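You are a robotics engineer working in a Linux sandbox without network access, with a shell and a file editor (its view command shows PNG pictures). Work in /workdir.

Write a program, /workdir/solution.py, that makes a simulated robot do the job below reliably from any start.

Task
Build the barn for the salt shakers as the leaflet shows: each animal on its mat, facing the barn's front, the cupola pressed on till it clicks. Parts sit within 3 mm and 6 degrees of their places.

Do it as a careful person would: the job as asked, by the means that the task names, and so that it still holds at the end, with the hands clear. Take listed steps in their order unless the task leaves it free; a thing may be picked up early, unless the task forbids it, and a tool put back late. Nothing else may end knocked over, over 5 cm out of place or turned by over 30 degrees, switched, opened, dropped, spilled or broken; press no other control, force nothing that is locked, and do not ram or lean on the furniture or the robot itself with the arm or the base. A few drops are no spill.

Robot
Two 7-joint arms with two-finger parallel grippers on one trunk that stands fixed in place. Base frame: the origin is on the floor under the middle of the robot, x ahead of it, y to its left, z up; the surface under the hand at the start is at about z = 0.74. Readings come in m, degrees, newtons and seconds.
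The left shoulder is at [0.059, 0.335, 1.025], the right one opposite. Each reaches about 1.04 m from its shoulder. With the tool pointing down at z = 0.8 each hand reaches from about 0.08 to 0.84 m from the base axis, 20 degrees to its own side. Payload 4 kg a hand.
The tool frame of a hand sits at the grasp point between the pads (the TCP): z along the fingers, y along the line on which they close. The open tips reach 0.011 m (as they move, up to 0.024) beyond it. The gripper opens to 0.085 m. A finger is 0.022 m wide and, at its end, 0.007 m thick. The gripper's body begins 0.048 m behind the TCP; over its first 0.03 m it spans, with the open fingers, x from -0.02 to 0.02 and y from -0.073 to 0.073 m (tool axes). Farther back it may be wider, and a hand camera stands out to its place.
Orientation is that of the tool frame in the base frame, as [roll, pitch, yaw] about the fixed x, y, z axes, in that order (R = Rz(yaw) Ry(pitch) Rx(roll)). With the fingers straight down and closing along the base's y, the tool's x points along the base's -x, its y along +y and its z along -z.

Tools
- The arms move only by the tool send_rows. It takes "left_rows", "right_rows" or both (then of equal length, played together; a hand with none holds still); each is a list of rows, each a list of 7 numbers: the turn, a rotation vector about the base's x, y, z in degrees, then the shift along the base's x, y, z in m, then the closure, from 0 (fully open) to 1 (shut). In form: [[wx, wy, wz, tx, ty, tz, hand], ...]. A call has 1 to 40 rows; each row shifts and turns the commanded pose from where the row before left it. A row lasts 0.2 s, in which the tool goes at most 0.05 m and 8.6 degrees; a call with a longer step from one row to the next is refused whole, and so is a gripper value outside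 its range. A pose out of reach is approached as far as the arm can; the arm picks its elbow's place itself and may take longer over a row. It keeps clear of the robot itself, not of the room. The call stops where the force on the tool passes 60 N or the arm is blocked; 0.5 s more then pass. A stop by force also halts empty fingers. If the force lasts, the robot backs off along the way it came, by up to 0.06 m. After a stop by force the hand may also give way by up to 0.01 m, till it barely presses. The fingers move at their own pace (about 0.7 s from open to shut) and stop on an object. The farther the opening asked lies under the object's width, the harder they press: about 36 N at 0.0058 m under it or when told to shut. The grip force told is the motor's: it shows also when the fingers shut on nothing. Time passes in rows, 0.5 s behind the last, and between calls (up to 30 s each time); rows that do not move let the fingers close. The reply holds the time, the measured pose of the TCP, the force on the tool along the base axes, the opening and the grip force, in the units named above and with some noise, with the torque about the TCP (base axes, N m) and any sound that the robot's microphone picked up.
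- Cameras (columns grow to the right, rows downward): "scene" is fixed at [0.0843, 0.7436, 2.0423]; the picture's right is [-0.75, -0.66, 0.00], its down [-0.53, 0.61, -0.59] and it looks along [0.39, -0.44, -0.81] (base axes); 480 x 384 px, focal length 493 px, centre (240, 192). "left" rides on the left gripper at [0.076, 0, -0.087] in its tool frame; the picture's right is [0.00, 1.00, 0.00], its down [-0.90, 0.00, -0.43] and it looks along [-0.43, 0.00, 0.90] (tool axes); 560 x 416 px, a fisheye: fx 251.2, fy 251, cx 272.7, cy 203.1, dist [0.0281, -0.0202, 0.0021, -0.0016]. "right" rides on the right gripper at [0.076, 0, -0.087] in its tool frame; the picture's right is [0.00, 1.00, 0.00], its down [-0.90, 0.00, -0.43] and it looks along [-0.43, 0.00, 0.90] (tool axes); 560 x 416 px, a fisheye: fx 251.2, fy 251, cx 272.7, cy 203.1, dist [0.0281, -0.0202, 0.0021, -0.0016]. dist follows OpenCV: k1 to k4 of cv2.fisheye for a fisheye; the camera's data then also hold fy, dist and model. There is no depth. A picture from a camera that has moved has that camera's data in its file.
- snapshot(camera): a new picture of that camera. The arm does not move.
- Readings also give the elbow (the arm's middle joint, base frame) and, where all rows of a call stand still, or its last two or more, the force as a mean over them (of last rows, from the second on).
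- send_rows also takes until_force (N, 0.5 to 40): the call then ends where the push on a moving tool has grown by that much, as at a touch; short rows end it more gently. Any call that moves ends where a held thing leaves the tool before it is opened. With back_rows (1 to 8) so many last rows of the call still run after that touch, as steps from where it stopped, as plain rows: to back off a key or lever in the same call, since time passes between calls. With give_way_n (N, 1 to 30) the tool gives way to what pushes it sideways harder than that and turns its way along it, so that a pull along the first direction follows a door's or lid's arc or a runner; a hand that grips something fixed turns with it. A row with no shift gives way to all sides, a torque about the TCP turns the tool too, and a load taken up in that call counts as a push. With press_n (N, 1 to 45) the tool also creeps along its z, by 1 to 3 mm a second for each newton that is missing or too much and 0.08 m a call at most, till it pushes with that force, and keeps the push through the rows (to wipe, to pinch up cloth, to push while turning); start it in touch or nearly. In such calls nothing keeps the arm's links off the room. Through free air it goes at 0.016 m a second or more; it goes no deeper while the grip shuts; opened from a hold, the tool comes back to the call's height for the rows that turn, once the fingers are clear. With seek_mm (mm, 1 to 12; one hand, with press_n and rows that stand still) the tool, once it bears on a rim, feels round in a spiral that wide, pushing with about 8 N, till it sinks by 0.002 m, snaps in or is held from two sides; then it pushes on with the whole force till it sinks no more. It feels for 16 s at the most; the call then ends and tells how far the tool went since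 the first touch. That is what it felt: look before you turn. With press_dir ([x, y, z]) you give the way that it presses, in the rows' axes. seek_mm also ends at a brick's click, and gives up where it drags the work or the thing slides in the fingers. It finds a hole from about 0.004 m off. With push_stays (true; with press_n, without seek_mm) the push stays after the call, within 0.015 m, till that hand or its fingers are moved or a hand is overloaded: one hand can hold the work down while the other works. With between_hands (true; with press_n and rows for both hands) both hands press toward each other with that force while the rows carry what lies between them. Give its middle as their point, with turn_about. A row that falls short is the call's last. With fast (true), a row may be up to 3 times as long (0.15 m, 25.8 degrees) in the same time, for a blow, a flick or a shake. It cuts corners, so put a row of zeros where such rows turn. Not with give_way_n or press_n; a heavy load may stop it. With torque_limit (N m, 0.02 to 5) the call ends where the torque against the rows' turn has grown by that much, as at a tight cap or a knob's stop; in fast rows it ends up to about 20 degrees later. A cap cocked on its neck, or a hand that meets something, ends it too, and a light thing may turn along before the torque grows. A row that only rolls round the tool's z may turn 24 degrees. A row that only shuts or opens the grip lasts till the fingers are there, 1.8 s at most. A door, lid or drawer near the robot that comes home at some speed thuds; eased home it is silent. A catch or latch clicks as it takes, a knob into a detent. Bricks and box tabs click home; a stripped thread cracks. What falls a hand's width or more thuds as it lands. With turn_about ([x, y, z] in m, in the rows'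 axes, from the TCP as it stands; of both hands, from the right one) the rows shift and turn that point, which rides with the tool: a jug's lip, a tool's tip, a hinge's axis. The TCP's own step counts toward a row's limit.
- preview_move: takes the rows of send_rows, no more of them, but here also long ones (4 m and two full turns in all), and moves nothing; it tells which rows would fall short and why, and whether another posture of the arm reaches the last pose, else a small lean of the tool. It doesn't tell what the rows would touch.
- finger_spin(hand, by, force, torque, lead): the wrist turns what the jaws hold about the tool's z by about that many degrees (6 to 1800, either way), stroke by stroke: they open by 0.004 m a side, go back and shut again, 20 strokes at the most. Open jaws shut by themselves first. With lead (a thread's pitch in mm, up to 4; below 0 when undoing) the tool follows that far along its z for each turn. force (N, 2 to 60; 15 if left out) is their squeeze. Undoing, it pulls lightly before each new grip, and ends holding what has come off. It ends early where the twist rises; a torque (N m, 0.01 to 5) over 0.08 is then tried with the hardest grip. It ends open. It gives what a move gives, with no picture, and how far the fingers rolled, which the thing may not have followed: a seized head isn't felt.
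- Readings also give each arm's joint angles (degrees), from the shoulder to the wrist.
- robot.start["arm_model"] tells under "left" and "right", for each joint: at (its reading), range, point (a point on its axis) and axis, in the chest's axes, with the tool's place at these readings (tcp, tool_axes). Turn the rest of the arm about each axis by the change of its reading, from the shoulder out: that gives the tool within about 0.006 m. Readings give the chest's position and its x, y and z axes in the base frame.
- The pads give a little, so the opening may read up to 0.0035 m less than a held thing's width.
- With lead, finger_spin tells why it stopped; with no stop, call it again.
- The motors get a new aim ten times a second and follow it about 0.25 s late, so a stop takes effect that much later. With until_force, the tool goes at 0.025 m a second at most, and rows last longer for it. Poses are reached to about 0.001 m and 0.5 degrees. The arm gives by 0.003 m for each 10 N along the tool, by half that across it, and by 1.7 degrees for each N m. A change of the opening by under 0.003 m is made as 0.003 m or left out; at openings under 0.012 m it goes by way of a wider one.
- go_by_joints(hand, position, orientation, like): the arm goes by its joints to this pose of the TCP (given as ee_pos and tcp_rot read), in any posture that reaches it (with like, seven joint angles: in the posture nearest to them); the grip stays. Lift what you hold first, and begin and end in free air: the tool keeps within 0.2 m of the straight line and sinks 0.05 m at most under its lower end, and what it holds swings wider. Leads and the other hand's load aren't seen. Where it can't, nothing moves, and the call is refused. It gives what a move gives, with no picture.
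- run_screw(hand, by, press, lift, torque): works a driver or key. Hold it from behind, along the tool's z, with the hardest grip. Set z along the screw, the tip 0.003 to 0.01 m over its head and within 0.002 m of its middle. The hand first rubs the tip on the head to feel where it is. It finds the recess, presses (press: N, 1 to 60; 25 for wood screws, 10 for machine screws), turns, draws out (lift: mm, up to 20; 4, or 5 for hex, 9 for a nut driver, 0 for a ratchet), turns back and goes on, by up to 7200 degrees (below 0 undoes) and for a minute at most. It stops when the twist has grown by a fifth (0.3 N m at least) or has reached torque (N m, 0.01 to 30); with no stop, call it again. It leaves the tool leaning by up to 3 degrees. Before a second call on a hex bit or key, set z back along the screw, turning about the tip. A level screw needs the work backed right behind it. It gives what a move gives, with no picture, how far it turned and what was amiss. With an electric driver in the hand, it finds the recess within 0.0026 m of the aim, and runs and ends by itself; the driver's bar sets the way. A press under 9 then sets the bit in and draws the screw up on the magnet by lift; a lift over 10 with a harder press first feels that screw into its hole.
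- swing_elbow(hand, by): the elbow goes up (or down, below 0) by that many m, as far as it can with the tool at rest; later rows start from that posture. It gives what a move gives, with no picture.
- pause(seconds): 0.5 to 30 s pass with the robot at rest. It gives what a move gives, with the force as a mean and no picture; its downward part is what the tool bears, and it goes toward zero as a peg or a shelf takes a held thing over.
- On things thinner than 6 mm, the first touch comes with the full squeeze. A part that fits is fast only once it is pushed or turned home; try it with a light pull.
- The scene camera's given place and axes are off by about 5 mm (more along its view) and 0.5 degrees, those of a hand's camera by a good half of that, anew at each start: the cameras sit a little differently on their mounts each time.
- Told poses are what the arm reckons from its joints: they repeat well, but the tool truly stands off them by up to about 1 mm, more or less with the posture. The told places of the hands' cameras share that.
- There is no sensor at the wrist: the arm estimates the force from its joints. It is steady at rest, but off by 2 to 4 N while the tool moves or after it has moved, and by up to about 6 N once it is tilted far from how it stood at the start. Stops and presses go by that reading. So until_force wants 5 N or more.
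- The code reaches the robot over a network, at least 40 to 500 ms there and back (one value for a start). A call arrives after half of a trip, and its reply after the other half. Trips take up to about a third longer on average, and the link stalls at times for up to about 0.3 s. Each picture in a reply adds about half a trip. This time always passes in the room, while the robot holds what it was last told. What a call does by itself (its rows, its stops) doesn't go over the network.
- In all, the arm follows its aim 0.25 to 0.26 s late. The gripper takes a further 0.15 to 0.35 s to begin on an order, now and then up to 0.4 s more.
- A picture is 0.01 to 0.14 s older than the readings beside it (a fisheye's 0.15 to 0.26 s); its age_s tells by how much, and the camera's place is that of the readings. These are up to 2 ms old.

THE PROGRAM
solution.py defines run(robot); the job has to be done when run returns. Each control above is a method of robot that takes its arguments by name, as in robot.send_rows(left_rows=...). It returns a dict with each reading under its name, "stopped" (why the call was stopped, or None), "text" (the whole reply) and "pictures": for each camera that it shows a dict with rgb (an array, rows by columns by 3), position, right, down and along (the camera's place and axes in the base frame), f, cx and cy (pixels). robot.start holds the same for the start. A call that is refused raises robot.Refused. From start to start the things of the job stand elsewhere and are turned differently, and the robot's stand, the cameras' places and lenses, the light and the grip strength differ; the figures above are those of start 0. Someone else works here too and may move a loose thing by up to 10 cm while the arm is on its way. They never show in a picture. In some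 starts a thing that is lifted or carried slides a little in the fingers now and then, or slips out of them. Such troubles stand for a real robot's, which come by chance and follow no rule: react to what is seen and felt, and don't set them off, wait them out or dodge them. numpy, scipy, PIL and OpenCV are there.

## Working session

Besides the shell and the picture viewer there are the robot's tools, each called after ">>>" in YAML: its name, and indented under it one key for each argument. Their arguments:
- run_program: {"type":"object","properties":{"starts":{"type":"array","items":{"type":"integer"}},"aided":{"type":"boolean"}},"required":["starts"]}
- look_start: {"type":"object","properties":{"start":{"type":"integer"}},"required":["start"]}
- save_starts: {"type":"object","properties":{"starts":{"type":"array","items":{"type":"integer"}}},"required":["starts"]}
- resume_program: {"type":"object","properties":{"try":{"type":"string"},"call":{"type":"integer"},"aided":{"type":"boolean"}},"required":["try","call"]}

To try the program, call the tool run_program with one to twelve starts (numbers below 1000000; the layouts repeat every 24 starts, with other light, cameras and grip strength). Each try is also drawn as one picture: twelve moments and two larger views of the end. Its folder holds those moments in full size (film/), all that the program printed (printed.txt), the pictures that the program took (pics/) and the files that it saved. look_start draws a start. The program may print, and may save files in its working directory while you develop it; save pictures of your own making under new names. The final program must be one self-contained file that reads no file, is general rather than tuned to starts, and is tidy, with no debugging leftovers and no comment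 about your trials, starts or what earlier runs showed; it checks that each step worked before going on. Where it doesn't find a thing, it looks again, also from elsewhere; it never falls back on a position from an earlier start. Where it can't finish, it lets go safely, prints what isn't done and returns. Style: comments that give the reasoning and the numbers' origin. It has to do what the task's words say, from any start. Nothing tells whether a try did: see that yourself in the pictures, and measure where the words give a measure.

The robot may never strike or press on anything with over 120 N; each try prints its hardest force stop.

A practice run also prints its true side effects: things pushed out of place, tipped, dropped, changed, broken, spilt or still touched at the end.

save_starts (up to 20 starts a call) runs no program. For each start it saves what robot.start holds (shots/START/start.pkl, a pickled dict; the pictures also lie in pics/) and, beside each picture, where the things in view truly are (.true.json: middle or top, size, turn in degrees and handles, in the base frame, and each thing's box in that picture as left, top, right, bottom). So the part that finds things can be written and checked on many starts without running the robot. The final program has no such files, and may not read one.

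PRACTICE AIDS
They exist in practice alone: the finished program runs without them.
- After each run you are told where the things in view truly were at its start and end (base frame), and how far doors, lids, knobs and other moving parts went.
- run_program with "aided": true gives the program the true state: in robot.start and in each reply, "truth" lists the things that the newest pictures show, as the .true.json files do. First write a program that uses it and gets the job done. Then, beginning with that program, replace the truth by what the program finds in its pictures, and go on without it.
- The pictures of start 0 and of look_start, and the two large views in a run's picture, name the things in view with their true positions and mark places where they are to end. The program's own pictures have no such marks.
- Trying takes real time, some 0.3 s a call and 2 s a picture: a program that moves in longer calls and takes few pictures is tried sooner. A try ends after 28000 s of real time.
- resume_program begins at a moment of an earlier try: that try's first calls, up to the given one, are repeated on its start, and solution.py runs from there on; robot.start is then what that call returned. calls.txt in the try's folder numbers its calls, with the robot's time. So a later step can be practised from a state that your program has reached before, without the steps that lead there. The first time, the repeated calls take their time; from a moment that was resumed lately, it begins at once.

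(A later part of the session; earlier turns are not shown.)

```bash
cd /workdir; cat src/e_arm.py src/f_grasps.py
```

```text
# ----------------------------------------------------------------------------
# The arms: what they reach, how they get round things, and the calls that move them.
# ----------------------------------------------------------------------------


class Setback(Exception):
    """Something went wrong that a new look and another try may put right."""


DOWN = pose(pitch=180)      # a tool that points down, with its camera on the robot's side
REACH = 731                 # shoulder to wrist; 735 would be the stretched arm
CRUISE_GAP = 20             # kept on the way: errors of a far look (3) and of a fast row (5), with room to spare
NEAR_GAP = 3                # kept in slow, straight moves among things that were seen from close by


def coordinates(T, near):
    """Position, lean (a level rotation vector) and yaw of a tool, with the yaw within half a turn of `near`."""
    axis = np.cross((0, 0, -1), T[:3, 2])
    lean = axis / (norm(axis) + 1e-12) * angle((0, 0, -1), T[:3, 2])
    yaw = heading(spin(-lean) @ T[:3, :3] @ DOWN[:3, :3])
    return np.array([*T[:3, 3], *lean[:2], near + wrap(yaw - near)])


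def tool_at(c):
    return frame(c[:3], spin((c[3], c[4], 0))) @ pose(yaw=c[5]) @ DOWN


class Arm:
    """An arm's geometry, reckoned with the elbow up. The robot swings it outward, which only gives more room."""

    def __init__(self, side):
        self.sign = 1 if side == "left" else -1
        self.shoulder = np.array([59, 335 * self.sign, 1025])
        self.home = pose(370, 490 * self.sign, 1110, 150 * self.sign) @ DOWN     # over the top of anything on the table

    def wrist(self, T):
        """The wrist's centre, from the shoulder."""
        return T[:3, 3] - WRIST_BACK * T[:3, 2] - self.shoulder

    def joints(self, T):
        x, y, z = self.wrist(T)
        span = min(max(math.hypot(x, y, z), 200), UPPER_ARM + FOREARM - 1e-6)
        bearing, rise = math.degrees(math.atan2(y, x)), math.degrees(math.atan2(z, math.hypot(x, y)))
        j2 = 90 - rise - math.degrees(math.acos((UPPER_ARM ** 2 + span ** 2 - FOREARM ** 2) / (2 * UPPER_ARM * span)))
        j4 = math.degrees(math.acos((span ** 2 - UPPER_ARM ** 2 - FOREARM ** 2) / (2 * UPPER_ARM * FOREARM)))
        R = pose(yaw=bearing, pitch=j2 + j4)[:3, :3].T @ T[:3, :3]
        j5, j6, j7 = (math.degrees(math.atan2(*p)) for p in
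                      ((R[1, 2], R[0, 2]), (math.hypot(R[0, 2], R[1, 2]), R[2, 2]), (-R[2, 1], R[2, 0])))
        return [-self.sign * bearing, j2, 0, j4, self.sign * j5, j6, self.sign * j7]

    def ease(self, T):
        """1 for a pose well within all limits, 0 at the edge of one, below 0 beyond it. The joints' ranges are
        cut by what the elbow's outward swing takes; the wrist stays off the trunk and over the table."""
        wrist = self.wrist(T)
        span, (x, y, _) = norm(wrist), wrist + self.shoulder
        if span > REACH:
            return -1
        j5, j6, j7 = self.joints(T)[4:]
        return min(1, (REACH - span) / 50, (span - 280) / 50, (x - 220) / 50, (630 - abs(y)) / 40, (y * self.sign + 260) / 80,
                   (125 - abs(j5)) / 30, (j6 - 10) / 15, (113 - j6) / 10, (j7 + 150) / 25, (172 - j7) / 25)

    def links(self, T):
        j1, j2, _, j4 = self.joints(T)[:4]
        upper = pose(*self.shoulder, -self.sign * j1, j2)
        return list(zip(LINKS, (upper, upper @ pose(z=UPPER_ARM, pitch=j4))))

    def coordinates(self, T, j7=None):
        """A tool's coordinates, with the yaw counted in whole turns as the last joint has to make them."""
        j1, *_, usual = self.joints(T)
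        return coordinates(T, self.sign * (180 - j1 - (usual if j7 is None else j7)))

    def leg(self, a, b, step):
        """Poses between two sets of coordinates, drawn in toward the shoulder where they are out of reach."""
        count = math.ceil(max(norm((b - a)[:3]) / step, (norm((b - a)[3:5]) + abs(b[5] - a[5])) / 8))
        poses = [tool_at(a + (b - a) * (i + 1) / count) for i in range(count)]
        return [shifted(T, self.wrist(T) * min(REACH / norm(self.wrist(T)) - 1, 0)) for T in poses]

    def route(self, start, goal, body, room, j7=None):
        """The lowest clear way, as three lists of poses: straight up, across, straight down. None if there is none."""
        a, b = self.coordinates(start, j7), self.coordinates(goal)
        rising, sinking = (min(NEAR_GAP, room.gap(body(T), NEAR_GAP + 1) - 1) for T in (start, goal))

        def clear(poses, gap):
            return all(room.clears(body(T), gap) and self.joints(T)[5] < 115 and norm(self.wrist(T)) > 255 for T in poses)
        for level in np.arange(min(a[2], b[2]), max(a[2], b[2]) + 250, 25):
            top, over = (np.r_[c[:2], max(c[2], level), c[3:]] for c in (a, b))
            up, across, down = self.leg(a, top, 15), self.leg(top, over, 36), self.leg(over, b, 15)
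            if clear((up[-1:] or [start]) + across[::-1], CRUISE_GAP) and clear(up, rising) and clear(down, sinking):
                return up, across, down
        return None


class Link:
    """The line to the robot, with its latest readings."""

    def __init__(self, robot):
        self.robot, self.reading = robot, robot.start
        self.clicks = 0

    def call(self, control, **arguments):
        try:
            self.reading = getattr(self.robot, control)(**arguments)
        except self.robot.Refused as refusal:
            raise Setback(f"the robot refused {control}: {refusal}") from None
        self.clicks += "click" in self.reading["text"].lower()
        return self.reading


class Hand:
    """One hand: its commanded pose and opening, its camera, and the thing that it holds."""

    def __init__(self, link, side):
        self.link, self.side, self.arm = link, side, Arm(side)
        self.aim, self.opening = self.pose, OPEN
        self.mount = MOUNT
        self.load = self.held = None        # the name of what it holds, and that thing's pose in the tool frame

    def read(self, key):
        return self.link.reading[f"{self.side}_{key}"]

    @property
    def pose(self):
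        return pose(*np.multiply(self.read("ee_pos"), 1000), *self.read("tcp_rot")[::-1])

    @property
    def width(self):
        return min(1000 * self.read("width"), OPEN)

    def body(self, T, width=None, load=None):
        """All that moves with the tool, at a pose of it: as it is now, or with another opening and (shape, pose) load."""
        if width is None:
            width, load = self.width, self.load and (SHAPES[self.load], self.held)
        things = [(gripper(round(width)), T), (WRIST, T), *self.arm.links(T)]
        return [(load[0], T @ load[1]), *things] if load else things

    def send(self, path, **options):
        """Go through poses, one a row, and tell why the move was stopped, or None."""
        closure = min(max(1 - self.opening / OPEN, 0), 1)
        rows = [[*turn_between(A, B), *(B[:3, 3] - A[:3, 3]) / 1000, closure] for A, B in zip([self.aim, *path], path)]
        for first in range(0, len(rows), 40):
            reply = self.link.call("send_rows", **{f"{self.side}_rows": np.array(rows[first:first + 40]).tolist()}, **options)
            if reply["stopped"]:
                self.aim = self.pose
                return reply["stopped"]
            self.aim = path[:first + 40][-1]
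        return None

    def follow(self, path):
        """Go through free air and come to rest; three still rows let the lag run out."""
        goal = path[-1]
        for _ in range(3):
            stopped = self.send([*path, goal, goal, goal])
            if stopped:
                raise Setback(f"the {self.side} hand was stopped: {stopped}")
            off, turned = apart(self.pose, goal)
            if off < 1.6 and turned < 0.8:
                return
            self.aim = self.pose
            if off > 12 or turned > 6:
                break
            path = between(self.aim, goal, 10, 4)
        raise Setback(f"the {self.side} hand stays {off:.0f} mm and {turned:.0f} degrees off its aim")

    def move(self, goal, step=20):
        self.follow(between(self.aim, goal, step, step / 5))

    def feel(self, path, force=7):
        """Go slowly along a straight path until the tool meets something; tell whether it did.
        The force reading wanders by 2 to 4 N in a move, so less than 7 would stop it for nothing."""
        start, way = self.aim, path[-1][:3, 3] - self.aim[:3, 3]
        if not self.send([*path, path[-1]], until_force=force):
            return False
        # After a touch the commanded pose lies on the path, as far along as the tool got.
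        self.aim = shifted(start, way * ((self.pose - start)[:3, 3] @ way) / (way @ way))
        return True

    def press(self, force):
        """Push straight down for three seconds."""
        self.send([self.aim] * 15, press_n=force, press_dir=[0, 0, -1])
        self.aim = self.pose

    def open_to(self, opening):
        """An opening of 0 grips: the fingers stop on what is between them."""
        self.opening = opening
        self.send([self.aim])

    def snapshot(self):
        """The camera's data, and the tool's pose that goes with them."""
        data = self.link.robot.snapshot(camera=self.side)["pictures"][self.side]
        u, _, v = np.linalg.svd(np.c_[data["right"], data["down"], data["along"]])
        return data, frame(1000 * np.array(data["position"]), u @ v) @ inv(MOUNT)

    def picture(self, shot=None):
        data, tool = shot or self.snapshot()
        return Picture(data, tool @ self.mount, [(gripper(round(self.width)), tool)])

    def calibrate(self, shots):
        """Find how the camera sits from the open fingers, which stay put in pictures while all else blurs away."""
        data = {**shots[0][0], "rgb": np.mean([data["rgb"] for data, _ in shots], axis=0)}
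        found = fit([(gripper(OPEN), np.eye(4))], DOWN, [Picture(data, DOWN @ MOUNT, [])],
                    freedom=(3, 3, 3, 1, 1, 1), levels=(8, 4, 2, 1))
        self.mount = inv(found.pose) @ DOWN @ MOUNT


# ----------------------------------------------------------------------------
# Grasps, in each thing's own frame, and the choice among them.
# ----------------------------------------------------------------------------

# A felt grasp takes a thing by so little that its depth is found by touch.
Grasp = collections.namedtuple("Grasp", "tool width cost felt")
Access = collections.namedtuple("Access", "opening margin retreat")
Plan = collections.namedtuple("Plan", "hand grasp goal cost")

CLEAR = 16          # lifted by this, a part's tabs (10) are well out of their slots
FEEL_FROM = 8       # a felt grasp is approached to this height, and from there straight down
LEAST_GAP = 1.5     # three times what a close look errs by


def bites(centre, width, past, turns=(0,), sides=(0,), cost=0):
    """Grasps whose fingertips go `past` a centre, closing along y turned by `turns` and tipped by `sides`."""
    return [Grasp(pose(*centre, turn, roll=side) @ pose(pitch=-lean) @ pose(yaw=flip) @ DOWN @ pose(z=past - tip_reach(width)),
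                  width, cost + abs(side) / 40 + abs(lean) / 300, False)
            for turn, side, lean, flip in itertools.product(turns, sides, range(-90, 91, 15), (0, 180))]


def pinches(top, width, depth, leans, cost=0, on_corner=False):
    """Felt grasps that close along x, with the pads' lowest edge at a depth under the level frame `top`.
    The pads' ends are flat to 7.9 either side; `on_corner` puts a leaning pad's low corner under the frame."""
    grasps = []
    for lean, flip in itertools.product(leans, (90, -90)):
        corner = 7.9 * np.sign(lean)
        tips = top @ pose(z=-depth, roll=lean) @ pose(y=corner)
        if not on_corner:
            tips = shifted(tips, -top[:3, 1] * (inv(top) @ tips)[1, 3])
        grasps.append(Grasp(tips @ pose(yaw=flip) @ DOWN @ pose(z=-tip_reach(width)), width, cost + abs(lean) / 60, True))
    return grasps


def plate_bites(offsets, z, thickness, past):
    return [grasp for x in offsets for grasp in bites((x, 0, z), thickness, past, cost=abs(x) / 100)]


VANE_LYING = pose(z=TABLE_Z + 6.2, roll=100)        # on its collar and the edge of its arrow
GRASPS = {
    # The base has nothing to hold but the 74.2 between two slots; the fingers go 6.4 into them.
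    BASE: [grasp for x in (0, -STALL, STALL) for grasp in
           pinches(pose(x, MAT_Y), 74.2, 6.3, range(-36, 37, 6), cost=1.5 * abs(x) / STALL)],
    BACK_WALL: plate_bites((0, -30, 30, -60, 60, -90, 90), 76, 8, 8),
    END_WALL: plate_bites((0, -18, 18), 80, 8, 8),
    DIVIDER: plate_bites((0, -14, 14), 41, 8, 6),
    GATE: plate_bites((0, -19, 19, -23, 23), 22, 6, 5) + [g for y in (-4, -7) for g in bites((0, y, 17), 67.6, 6, turns=(90,))],
    GABLE: plate_bites((0,), 90, 6, 8),
    RAIL: plate_bites((0, -12, 12, -16, 16, -68, 68), 15, 6, 6),
    LOFT: bites((0, 0, 18), 10, 8, turns=(90,)) + bites((0, 0, 18), 40, 8, cost=0.7),
    ROOF: bites((0, 0, 133), 32, 7, turns=(0, 90)) + bites((0, 0, 135), 32, 5, turns=(0, 90), cost=0.3),
    # The knuckles stand 32 proud of the pads and the walls only 37 from a mat's middle: outer animals go by the head.
    COW: bites((0, 5, 30.2), 25.8, 5, turns=(90,)) + bites((0, -17.9, 46.4), 23.7, 5, sides=(18,)),
    PIG: bites((0, 2, 22.8), 30, 7, turns=(90,)),
    RABBIT: bites((0, -7, 62), 18.4, 8, turns=(90,), sides=(0, -7, 7)) + bites((0, -7.5, 59), 5.8, 8, sides=(-15,)),
    HEN: bites((0, -12.8, 54.6), 15.8, 7, turns=(90,)),
    OWL: bites((0, 2.5, 27.4), 40.4, 5, turns=(90,)) + bites((0, 0, 50), 34.7, 3, turns=(90, 60, 120), cost=0.5),
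    CUPOLA: bites((0, 0, 23), 32, 10, turns=range(0, 180, 30)),
    # Lying, the vane is taken by the two ends of its arrow, 2.6 over the table; standing, by its tail's faces.
    VANE: pinches(pose(z=ARROW_Z, roll=-100), 52.2, 2.4, (0, 12, 24, 36), on_corner=True) + bites((-19, 0, ARROW_Z), 3, 6),
}


def access(name, T, grasp, room):
    """How the fingers best get to and from a grasp on a thing at T, or None: their opening, the
    least gap on the way, and how far back along the tool the hand is free to open fully."""
    tool, itself = T @ grasp.tool, Room([] if grasp.felt else [(SHAPES[name], T)])
    if grasp.felt:
        tool = raised(tool, FEEL_FROM)

    def hand(width, back):
        return [(shape, tool @ pose(z=-back)) for shape in (gripper(round(width)), WRIST)]
    # Shut to within 2 of the thing on either side, the fingers must not have met another part of it yet.
    if not (itself.clears(hand(grasp.width + 4, 0), 1) and room.clears(hand(grasp.width, 0), 1)):
        return None
    margin, opening = LEAST_GAP, None
    # Under 13 the gripper would open by way of a wider opening. The base's slots leave 1 of play a side.
    for width in (76.3,) if name == "base" else np.clip(grasp.width + np.array([7, 10, 14, 20]), 13, OPEN):
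        way = [part for back in (0, 8, 18, 30, 45) for part in hand(width, back)]
        least = itself.gap(way, room.gap(way, 8))
        if least > margin:
            margin, opening = least, width
    retreat = next((back for back in (70, 90, 120) if opening and room.clears(hand(OPEN, back), 15)), None)
    return Access(opening, margin, retreat) if retreat else None


def effort(arm, tool):
    """What speaks against working with the tool there: little ease, or much lean."""
    ease = min(arm.ease(tool), arm.ease(raised(tool, 30)), arm.ease(tool @ pose(z=-70)) + 0.1)
    return 1 - ease + (angle(tool[:3, 2], (0, 0, -1)) / 50) ** 2 if ease >= 0 else math.inf


def hover(name, goal, room):
    """Where a thing waits over its goal: a little to one side if it would else brush past a neighbour."""
    def clearance(T):
        return room.gap([(SHAPES[name], T)], 5.5)
    return max((raised(goal, CLEAR) @ pose(x, y) for x, y in ((0, 0), (0, -7), (7, 0), (-7, 0), (0, 7))), key=clearance)


def choose(hands, name, start, goals, room):
    """The best way to carry a thing from its start to one of the goals, or None."""
    grasps, options = GRASPS[SHAPES[name]], []
    for (index, grasp), hand in itertools.product(enumerate(grasps), hands):
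        taking = grasp.cost + effort(hand.arm, start @ grasp.tool)
        if taking < math.inf:
            options += [(taking + effort(hand.arm, goal @ grasp.tool), index, number, hand) for number, goal in enumerate(goals)]

    @functools.lru_cache(maxsize=None)
    def tightness(index, number):
        way = access(name, start if number is None else goals[number], grasps[index], room)
        return (max(7 - way.margin, 0) / 4) ** 2 if way else math.inf
    best, plan = math.inf, None
    for cost, index, number, hand in sorted(options, key=lambda option: option[0]):
        if cost >= best:
            break
        if cost + tightness(index, None) >= best or cost + tightness(index, None) + tightness(index, number) >= best:
            continue
        grasp, goal = grasps[index], goals[number]
        body = functools.partial(hand.body, width=grasp.width, load=(SHAPES[name], inv(grasp.tool)))
        if hand.arm.route(raised(start, CLEAR) @ grasp.tool, hover(name, goal, room) @ grasp.tool, body, room):
            best = cost + tightness(index, None) + tightness(index, number)
            plan = Plan(hand, grasp, number, best)
    return plan
```

```bash
cd /workdir; cat src/g_scene.py src/h_handling.py
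```

```text
# ----------------------------------------------------------------------------
# The scene: where each thing is thought to be, and how that is kept up to date.
# ----------------------------------------------------------------------------

# How each loose thing rests on the table, in the order of the search: large and plain things first.
RESTS = {"rack": pose(z=TABLE_Z + 16), "base": pose(z=TABLE_Z + 20), "loft": pose(z=TABLE_Z + LOFT_THICK),
         "roof": pose(z=TABLE_Z + TAB), "leaflet": pose(z=TABLE_Z + 6, roll=-30),
         **dict.fromkeys(("owl", "hen", "pig", "cupola", "rabbit", "cow"), pose(z=TABLE_Z)), "vane": VANE_LYING}
THERE = 0.5         # the presence from which a thing counts as seen where it is expected
GLIMPSED = 0.45     # and from which a sighting from afar is worth a closer look
TABLE_MIDDLE = np.array([600, 0])
# Where the hands look from to see it all, as (x, y to the hand's own side, z, yaw, lean): they cover the table twice.
SURVEY = {"left": [(500, 360, 1040, 15, 0), (660, 330, 1120, 90, 0), (520, 120, 1040, 0, 0)],
          "right": [(500, 360, 1040, -15, 0), (680, 330, 1050, -15, 15), (660, 30, 1050, 0, 20), (500, 30, 1040, 0, 0)]}


def kit(name):
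    """A thing as it is at the start, as (shape, pose) parts: the rack is full."""
    inmates = RACK_PLACES if name == "rack" else {}
    return [(SHAPES[name], np.eye(4)), *((SHAPES[part], pose(*at)) for part, at in inmates.items())]


def placed(parts, T):
    return [(shape, T @ place) for shape, place in parts]


class Scene:
    def __init__(self):
        self.poses, self.supports = {}, {}      # a thing without a support rests on the table

    def copy(self):
        twin = Scene()
        twin.poses, twin.supports = dict(self.poses), dict(self.supports)
        return twin

    def add(self, name, T, support=None):
        self.poses[name], self.supports[name] = T, support

    def enter(self, name, T):
        """Add a thing as it is at the start."""
        self.add(name, T)
        for part, at in RACK_PLACES.items() if name == "rack" else ():
            self.add(part, T @ pose(*at), name)

    def remove(self, name):
        del self.poses[name], self.supports[name]

    def stack(self, name):
        """A thing and all that stands on it."""
        return [name] + [top for other, support in self.supports.items() if support == name for top in self.stack(other)]

    def foot(self, name):
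        return self.foot(self.supports[name]) if self.supports[name] else name

    def things(self, but=()):
        return [(SHAPES[name], T) for name, T in self.poses.items() if name not in but]

    def parts(self, name):
        return [(SHAPES[top], inv(self.poses[name]) @ self.poses[top]) for top in self.stack(name)]

    def move(self, name, T):
        by = T @ inv(self.poses[name])
        for top in self.stack(name):
            self.poses[top] = by @ self.poses[top]

    def room(self, but=()):
        return Room([TABLE, *self.things(but)])

    def refit(self, name, pictures, loads=(), levels=(5, 3, 1.7, 1)):
        """Correct where a thing stands on the table; tell whether the pictures show it there."""
        parts, others = self.parts(name), [*self.things(self.stack(name)), *loads]
        found = fit(parts, self.poses[name], pictures, others, levels=levels)
        if presence(placed(parts, found.pose), pictures, others) < THERE:
            return False
        self.move(name, found.pose)
        return True

    def align(self, support, pictures, loads=()):
        """Take out what each camera's told pose is off by (1 mm, 0.3 degrees), so that
        whatever is then measured in the pictures is measured from this support."""
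        T, others = self.poses[support], [*self.things(self.stack(support)), *loads]
        for picture in pictures:
            found = fit(self.parts(support), T, [picture], others, (1.2, 1.2, 1.2, 0.3, 0.3, 0.3), levels=(1.7, 1))
            picture.move(T @ inv(found.pose))

    def search(self, name, parts, pictures, centre, reach):
        """(presence, pose) of the likeliest place on the table for some parts, within reach of a centre."""
        known = self.things(self.stack(name) if name in self.poses else ())
        room, large = Room(known), SHAPES[name].radius > 180
        guesses = candidates(parts, [RESTS[name]], pictures, known, centre, reach)
        best = 0, None
        for guess in itertools.islice((T for T in guesses if room.clears(placed(parts, T), -8)), 4):
            T = fit(parts, guess, pictures, known, levels=(6, 3, 1.7) if large else (3, 1.7)).pose
            if room.clears(placed(parts, T), -3):
                best = max(best, (presence(placed(parts, T), pictures, known), T), key=lambda found: found[0])
        return best


def viewpoints(hand, targets, others, unlike, allowed):
    """Up to three tool poses, best first, from which a hand's camera sees much of some things,
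    and from another side than the cameras at the places `unlike`."""
    corners = np.concatenate([apply(T, shape.corners) for shape, T in targets])
    centre, size = (corners.min(0) + corners.max(0)) / 2, norm(np.ptp(corners, axis=0)) / 2
    now = hand.aim @ hand.mount

    def worth(eye, hiders):
        pitch = size / norm(centre - eye) / 14
        owner = draw(View(aimed(eye, centre), pitch, -16 * pitch, -16 * pitch, 33, 33), targets + hiders)[2]
        baseline = min((min(angle(eye - centre, side * (old - centre)) for side in (1, -1)) for old in unlike), default=90)
        return math.sqrt(np.sum((owner >= 0) & (owner < len(targets)))) * pitch * min(baseline / 50, 1)

    def tool_for(eye):
        # The things are to appear over the fingers: in the picture's middle, or to one side of it.
        tools = [aimed(eye, centre) @ pose(yaw=roll) @ pose(roll=-8) @ pose(pitch=aside) @ inv(hand.mount)
                 for roll in range(0, 360, 30) for aside in (0, -28, 28)]
        eased = [(hand.arm.ease(T), T) for T in tools]
        usable = sorted(((apart(hand.aim, T)[1] / 120 - ease, index) for index, (ease, T) in enumerate(eased) if ease > 0.2 and T[2, 2] < -0.3))
        return next((tools[index] for _, index in usable[:6] if allowed(tools[index])), None)

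    found = []
    ahead = apply(inv(now), centre)
    if ahead[2] > 0 and abs(ahead[0]) < 0.7 * ahead[2] and -0.5 < ahead[1] / ahead[2] < 0.1 and allowed(hand.aim):
        found.append((1.5 * worth(now[:3, 3], others + hand.body(hand.aim)[:1]), hand.aim))       # staying saves a move
    eyes = [centre + pose(yaw=bearing, pitch=-rise)[:3, 0] * (size + distance)
            for bearing in range(0, 360, 24) for rise in (20, 40, 60, 85) for distance in (140, 210, 290)]
    tools = ((worth(eye, []), eye) for eye in eyes if norm(eye - hand.arm.shoulder) < REACH + 230)
    for bound, eye in sorted(tools, key=lambda option: -option[0]):
        if len(found) >= 3 and bound <= found[0][0]:
            break
        tool = tool_for(eye)
        if tool is not None:
            found = sorted([*found, (worth(eye, others), tool)], key=lambda option: -option[0])
    return [tool for value, tool in found[:3] if value > 0]


# ----------------------------------------------------------------------------
# Handling: look, pick and place, with the other hand's camera as a second eye.
# ----------------------------------------------------------------------------

ARM_GAP = 45                    # between the two arms
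IN_HAND = (4, 2, 4, 4, 7, 4)    # how far a thing may sit from where it was aimed at, in the tool's axes
AT_REST = (3, 3, 2, 3, 3, 6)    # and from where it was let go


class Handler:
    def __init__(self, robot):
        self.link = Link(robot)
        self.hands = [Hand(self.link, side) for side in ("left", "right")]
        self.scene = Scene()

    def other(self, hand):
        return self.hands[hand is self.hands[0]]

    def loads(self):
        return [(SHAPES[hand.load], hand.pose @ hand.held) for hand in self.hands if hand.load]

    def travel(self, hand, goal, opening=None):
        """Take a hand to a pose by the lowest clear way."""
        other = self.other(hand)
        body = hand.body if opening is None else functools.partial(hand.body, width=opening)
        room = Room([TABLE, *self.scene.things(), *other.body(other.aim)])
        legs = hand.arm.route(hand.aim, goal, body, room, hand.read("joint angles")[6])
        if legs is None:
            raise Setback(f"there is no clear way for the {hand.side} hand")
        up, across, down = legs
        if opening is not None:
            hand.opening = opening
        # Two still rows at each corner, which the arm would otherwise cut.
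        path = up + up[-1:] * 2 + across
        if hand.load and down:
            hand.follow(path or [hand.aim])
            if hand.feel(between(hand.aim, goal, 5, 2)):
                raise Setback(f"the {hand.load} met something on its way down")
        else:
            hand.follow([*path, *path[-1:] * 2 * bool(down), *down[:-1], goal])

    def rest(self, hand):
        """An idle hand waits at its home, so that the arms never cross."""
        if not hand.load and apart(hand.aim, hand.arm.home)[0] > 5:
            self.travel(hand, hand.arm.home, OPEN)

    def picture(self, hand, shot=None):
        picture, other = hand.picture(shot), self.other(hand)
        picture.riders += [(gripper(round(other.width)), other.pose), (WRIST, other.pose)]
        return picture

    def look(self, hand, targets, unlike=(), keep_off=()):
        """A picture of some things from a good place, or None where the hand has none. The
        hand stays on its own side of the other one, which may move through `keep_off`."""
        other, arm, body = self.other(hand), hand.arm, functools.partial(hand.body, width=OPEN)
        limbs = [*other.body(other.aim), *keep_off]
        hiders = [thing for thing in self.scene.things() + other.body(other.aim, other.width)[:2]
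                  if not any(thing[1] is T for _, T in targets)]
        room, apart_from = Room([TABLE, *self.scene.things(), *targets, *limbs]), Room(limbs)

        def allowed(tool):
            aside = arm.sign * (arm.wrist(tool) + arm.shoulder - other.arm.wrist(other.aim) - other.arm.shoulder)[1]
            return aside > 130 and room.clears(body(tool), 28) and apart_from.clears(body(tool), ARM_GAP)
        for tool in viewpoints(hand, targets, hiders, unlike, allowed):
            if tool is hand.aim and hand.opening == OPEN:
                return self.picture(hand)
            if arm.route(tool, arm.home, body, room):
                with contextlib.suppress(Setback):
                    self.travel(hand, tool, OPEN)
                    return self.picture(hand)
        return None

    def both_views(self, hand, targets, keep_off=()):
        """Pictures of some things from this hand where it is, and from the other one."""
        second = self.look(self.other(hand), targets, [(hand.pose @ hand.mount)[:3, 3]], keep_off)
        return [self.picture(hand)] + ([second] if second else [])

    def find(self, name, pictures=()):
        """Look for a thing on the table: near where it was, from two more sides, and failing that, all over."""
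        scene = self.scene
        parts = scene.parts(name) if name in scene.poses else kit(name)
        if name in scene.poses:
            last, more = scene.poses[name], []
            spot = [(Shape(box(200, 200, (0, 40), RED)), pose(*last[:2, 3], TABLE_Z))]
            for hand in sorted(self.hands * 2, key=lambda hand: -hand.arm.sign * last[1, 3]):
                if not hand.load and len(more) < 2:
                    self.rest(self.other(hand))
                    more += filter(None, [self.look(hand, spot, [picture.camera[:3, 3] for picture in more])])
            # It may have been moved by 100, and the last look may have erred by a little.
            seen, T = scene.search(name, parts, [*pictures, *more], last[:2, 3], 130)
            if seen >= THERE:
                return scene.move(name, T)
        if self.loads():
            raise Setback(f"the {name} is not where it was")
        seen, T = scene.search(name, parts, self.overview(), TABLE_MIDDLE, 800)
        if seen < GLIMPSED:
            raise Setback(f"the {name} is nowhere to be seen")
        return scene.move(name, T) if name in scene.poses else scene.enter(name, T)

    def overview(self):
        """Pictures of the whole table. The first ones also tell how the cameras sit."""
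        pictures = []
        for hand in self.hands:
            self.rest(self.other(hand))
            shots = []
            for x, y, z, yaw, lean in SURVEY[hand.side]:
                tool = pose(x, y * hand.arm.sign, z, pitch=-lean) @ pose(yaw=yaw) @ DOWN
                if self.scene.room().clears(hand.body(tool, OPEN), CRUISE_GAP):
                    self.travel(hand, tool, OPEN)
                    shots.append(hand.snapshot())
            if hand.mount is MOUNT:
                hand.calibrate(shots)
            pictures += [hand.picture(shot) for shot in shots]
        return pictures

    def confirm(self, name, pictures):
        """Correct where a thing stands from close pictures; tell whether it was about there. If not, find it."""
        foot, expected = self.scene.foot(name), self.scene.poses[name]
        if not self.scene.refit(foot, pictures, self.loads()):
            self.find(foot, pictures)
            return False
        return np.less(apart(expected, self.scene.poses[name]), 8).all()

    def neighbours(self, name):
        """The small things on the table that the open hand (73 to either side) may touch when it takes this one."""
        here = self.scene.poses[name][:3, 3]
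        return [other for other, T in self.scene.poses.items() if other != name and not self.scene.supports[other]
                and SHAPES[other].radius < 60 and norm(T[:3, 3] - here) < 100]

    def approach(self, name, hand, grasp):
        """Bring the open hand before a thing and look at it; tell how to go in, or None if things have changed."""
        expected = self.scene.poses[name]
        way = access(name, expected, grasp, self.scene.room([name]))
        ready = raised(expected @ grasp.tool, FEEL_FROM * grasp.felt)
        self.rest(self.other(hand))
        self.travel(hand, ready @ pose(z=-way.retreat), way.opening)
        pictures = [self.picture(hand)]
        if not self.confirm(name, pictures):
            return None
        for near in self.neighbours(name):
            self.scene.refit(near, pictures, levels=(3, 1.7))
        return access(name, self.scene.poses[name], grasp, self.scene.room([name]))

    def grip(self, name, hand, grasp, way):
        """Go in and close on a thing; back out again if that does not feel as it should."""
        thing, outside = self.scene.poses[name], hand.aim
        tool = thing @ grasp.tool
        ready = raised(tool, FEEL_FROM * grasp.felt)
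        hand.opening = way.opening
        hand.move(ready @ pose(z=-way.retreat), 8)
        try:
            if hand.feel(between(hand.aim, ready, 5, 2)):
                raise Setback(f"the fingers met something on their way to the {name}")
            if grasp.felt:
                hand.feel(between(ready, raised(tool, -5), 2, 2))
                if hand.pose[2, 3] > tool[2, 3] + 3.5:
                    raise Setback(f"the fingers did not get down beside the {name}")
                # The fingers grow longer as they close.
                hand.send([raised(hand.aim, 0.4 + tip_rise(grasp.width) - tip_rise(way.opening))])
            hand.open_to(0)
            # The pads give, so that a held thing reads up to 3.5 too narrow.
            if not -5 < hand.width - grasp.width < 2.5:
                raise Setback(f"the fingers closed to {hand.width:.0f} mm on the {name}, not to {grasp.width:.0f}")
        except Setback:
            hand.open_to(way.opening)
            hand.send([*between(hand.aim, ready, 5, 2), *between(ready, outside, 12, 4)])
            raise
        hand.load, hand.held = name, inv(hand.pose) @ thing
        self.scene.remove(name)

    def take(self, name, goals):
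        """Grip a thing so that it can be put at one of the goals, which may move with what is seen."""
        for _ in range(4):
            plan = choose(self.hands, name, self.scene.poses[name], goals(), self.scene.room([name]))
            if plan is None:
                raise Setback(f"no grasp takes the {name} to its place")
            way = self.approach(name, plan.hand, plan.grasp)
            if way:
                self.grip(name, plan.hand, plan.grasp, way)
                return plan
        raise Setback(f"the {name} is never where it was last seen")

    def measure(self, name, guess, pictures, support, freedom, axes):
        """The pose of a thing that is not in the scene, as measured from a support."""
        thing = [(SHAPES[name], np.eye(4))]
        if support:
            foot = self.scene.foot(support)
            if not self.scene.refit(foot, pictures, placed(thing, guess), levels=(3, 1.7)):
                self.find(foot, pictures)
                raise Setback(f"the {foot} has been moved")
            self.scene.align(support, pictures, placed(thing, guess))
        found = fit(thing, guess, pictures, self.scene.things(), freedom, axes, levels=(5, 3, 1.7, 1))
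        if presence(placed(thing, found.pose), pictures, self.scene.things()) < THERE:
            raise Setback(f"the {name} is not to be seen where it should be")
        return found.pose

    def line_up(self, hand, goal, support):
        """Hold the load over its goal, as both cameras see it. Returns the tool's pose for the goal."""
        name = hand.load
        self.travel(hand, hover(name, goal(), self.scene.room()) @ inv(hand.held))
        for _ in range(3):
            before = goal() @ inv(hand.held)
            later = hand.body(before) + hand.body(before @ pose(z=-70), OPEN) + hand.body(before @ pose(z=-120), OPEN)
            pictures = self.both_views(hand, self.loads(), later)
            tool = hand.pose
            hand.held = inv(tool) @ self.measure(name, tool @ hand.held, pictures, support, IN_HAND, tool[:3, :3])
            tool = goal() @ inv(hand.held)
            hand.move(raised(tool, CLEAR - 2), 3)
            # A small correction is made to within the arm's 0.5 mm; a larger one is looked at again.
            if np.less(apart(before, tool), 4).all():
                return tool
        raise Setback(f"the {name} does not stay put in the fingers")

    def lower(self, hand, tool):
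        """Let the load down to 1.5 under its place, which presses with 5 N at most; tell how far above it stays."""
        hand.feel(between(hand.aim, raised(tool, -1.5), 2, 2), force=8)
        return hand.pose[2, 3] - tool[2, 3]

    def release(self, hand, grasp, support):
        """Open the fingers no more than needed, and draw them back."""
        name, thing = hand.load, hand.pose @ hand.held
        grasp = grasp._replace(tool=inv(hand.held))
        way = access(name, thing, grasp, self.scene.room()) or Access(max(grasp.width + 7, 13), 0, 70)
        hand.open_to(way.opening)
        hand.load = None
        self.scene.add(name, thing, support)
        free = raised(hand.aim, FEEL_FROM * grasp.felt)
        hand.follow([*between(hand.aim, free, 4, 2), *between(free, free @ pose(z=-way.retreat), 10, 2)])

    def place(self, hand, grasp, goal, support):
        name = hand.load
        for _ in range(3):
            tool = self.line_up(hand, goal, support)
            # The cupola comes to a stop on its peg's catch, and is pressed over that.
            if self.lower(hand, tool) < (6 if name == "cupola" else 2.5):
                if name == "cupola":
                    hand.press(25)
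                self.release(hand, grasp, support)
                return
            hand.move(raised(tool, CLEAR), 4)
        raise Setback(f"the {name} does not go down into its place")

    def inspect(self, hand, name):
        """Measure where a thing has come to rest."""
        guess, support = self.scene.poses[name], self.scene.supports[name]
        pictures = self.both_views(hand, [(SHAPES[name], guess)])
        self.rest(self.other(hand))
        self.scene.remove(name)
        try:
            guess = self.measure(name, guess, pictures, support, AT_REST, np.eye(3))
        finally:
            self.scene.add(name, guess, support)

    def carry(self, name, goals, support=None):
        """Bring a thing to one of some goals."""
        plan = self.take(name, goals)
        if plan.hand.send(between(plan.hand.aim, raised(plan.hand.aim, CLEAR), 4, 2)):
            raise Setback(f"the {name} did not come up")
        self.place(plan.hand, plan.grasp, lambda: goals()[plan.goal], support)
        self.inspect(plan.hand, name)

    def turn(self, name, by):
        """Turn a thing about the upright through its origin, without taking it out of its hole,
        by as much of an angle as one stroke of a hand makes with ease."""
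        support, room = self.scene.supports[name], self.scene.room([name])

        def stroke(tool, share):
            axis = frame(self.scene.poses[name][:3, 3], np.eye(3))
            return [axis @ pose(yaw=yaw) @ inv(axis) @ tool for yaw in np.linspace(0, share * by, int(abs(by) / 6) + 2)]

        def cost(option):
            hand, grasp, share = option
            return grasp.cost + 3 * (1 - share) + max(effort(hand.arm, T) for T in stroke(self.scene.poses[name] @ grasp.tool, share))
        grasps = [grasp for grasp in GRASPS[SHAPES[name]] if not grasp.felt and grasp.tool[2, 2] < -0.7
                  and access(name, self.scene.poses[name], grasp, room)]
        hand, grasp, share = best = min(itertools.product(self.hands, grasps, (1, 0.75, 0.5, 0.25)), key=cost)
        way = cost(best) < math.inf and self.approach(name, hand, grasp)
        if not way:
            raise Setback(f"the {name} cannot be turned as it stands")
        path = stroke(self.scene.poses[name] @ grasp.tool, share)
        self.grip(name, hand, grasp, way)
        hand.follow(path)
        self.release(hand, grasp, support)
        self.inspect(hand, name)
```

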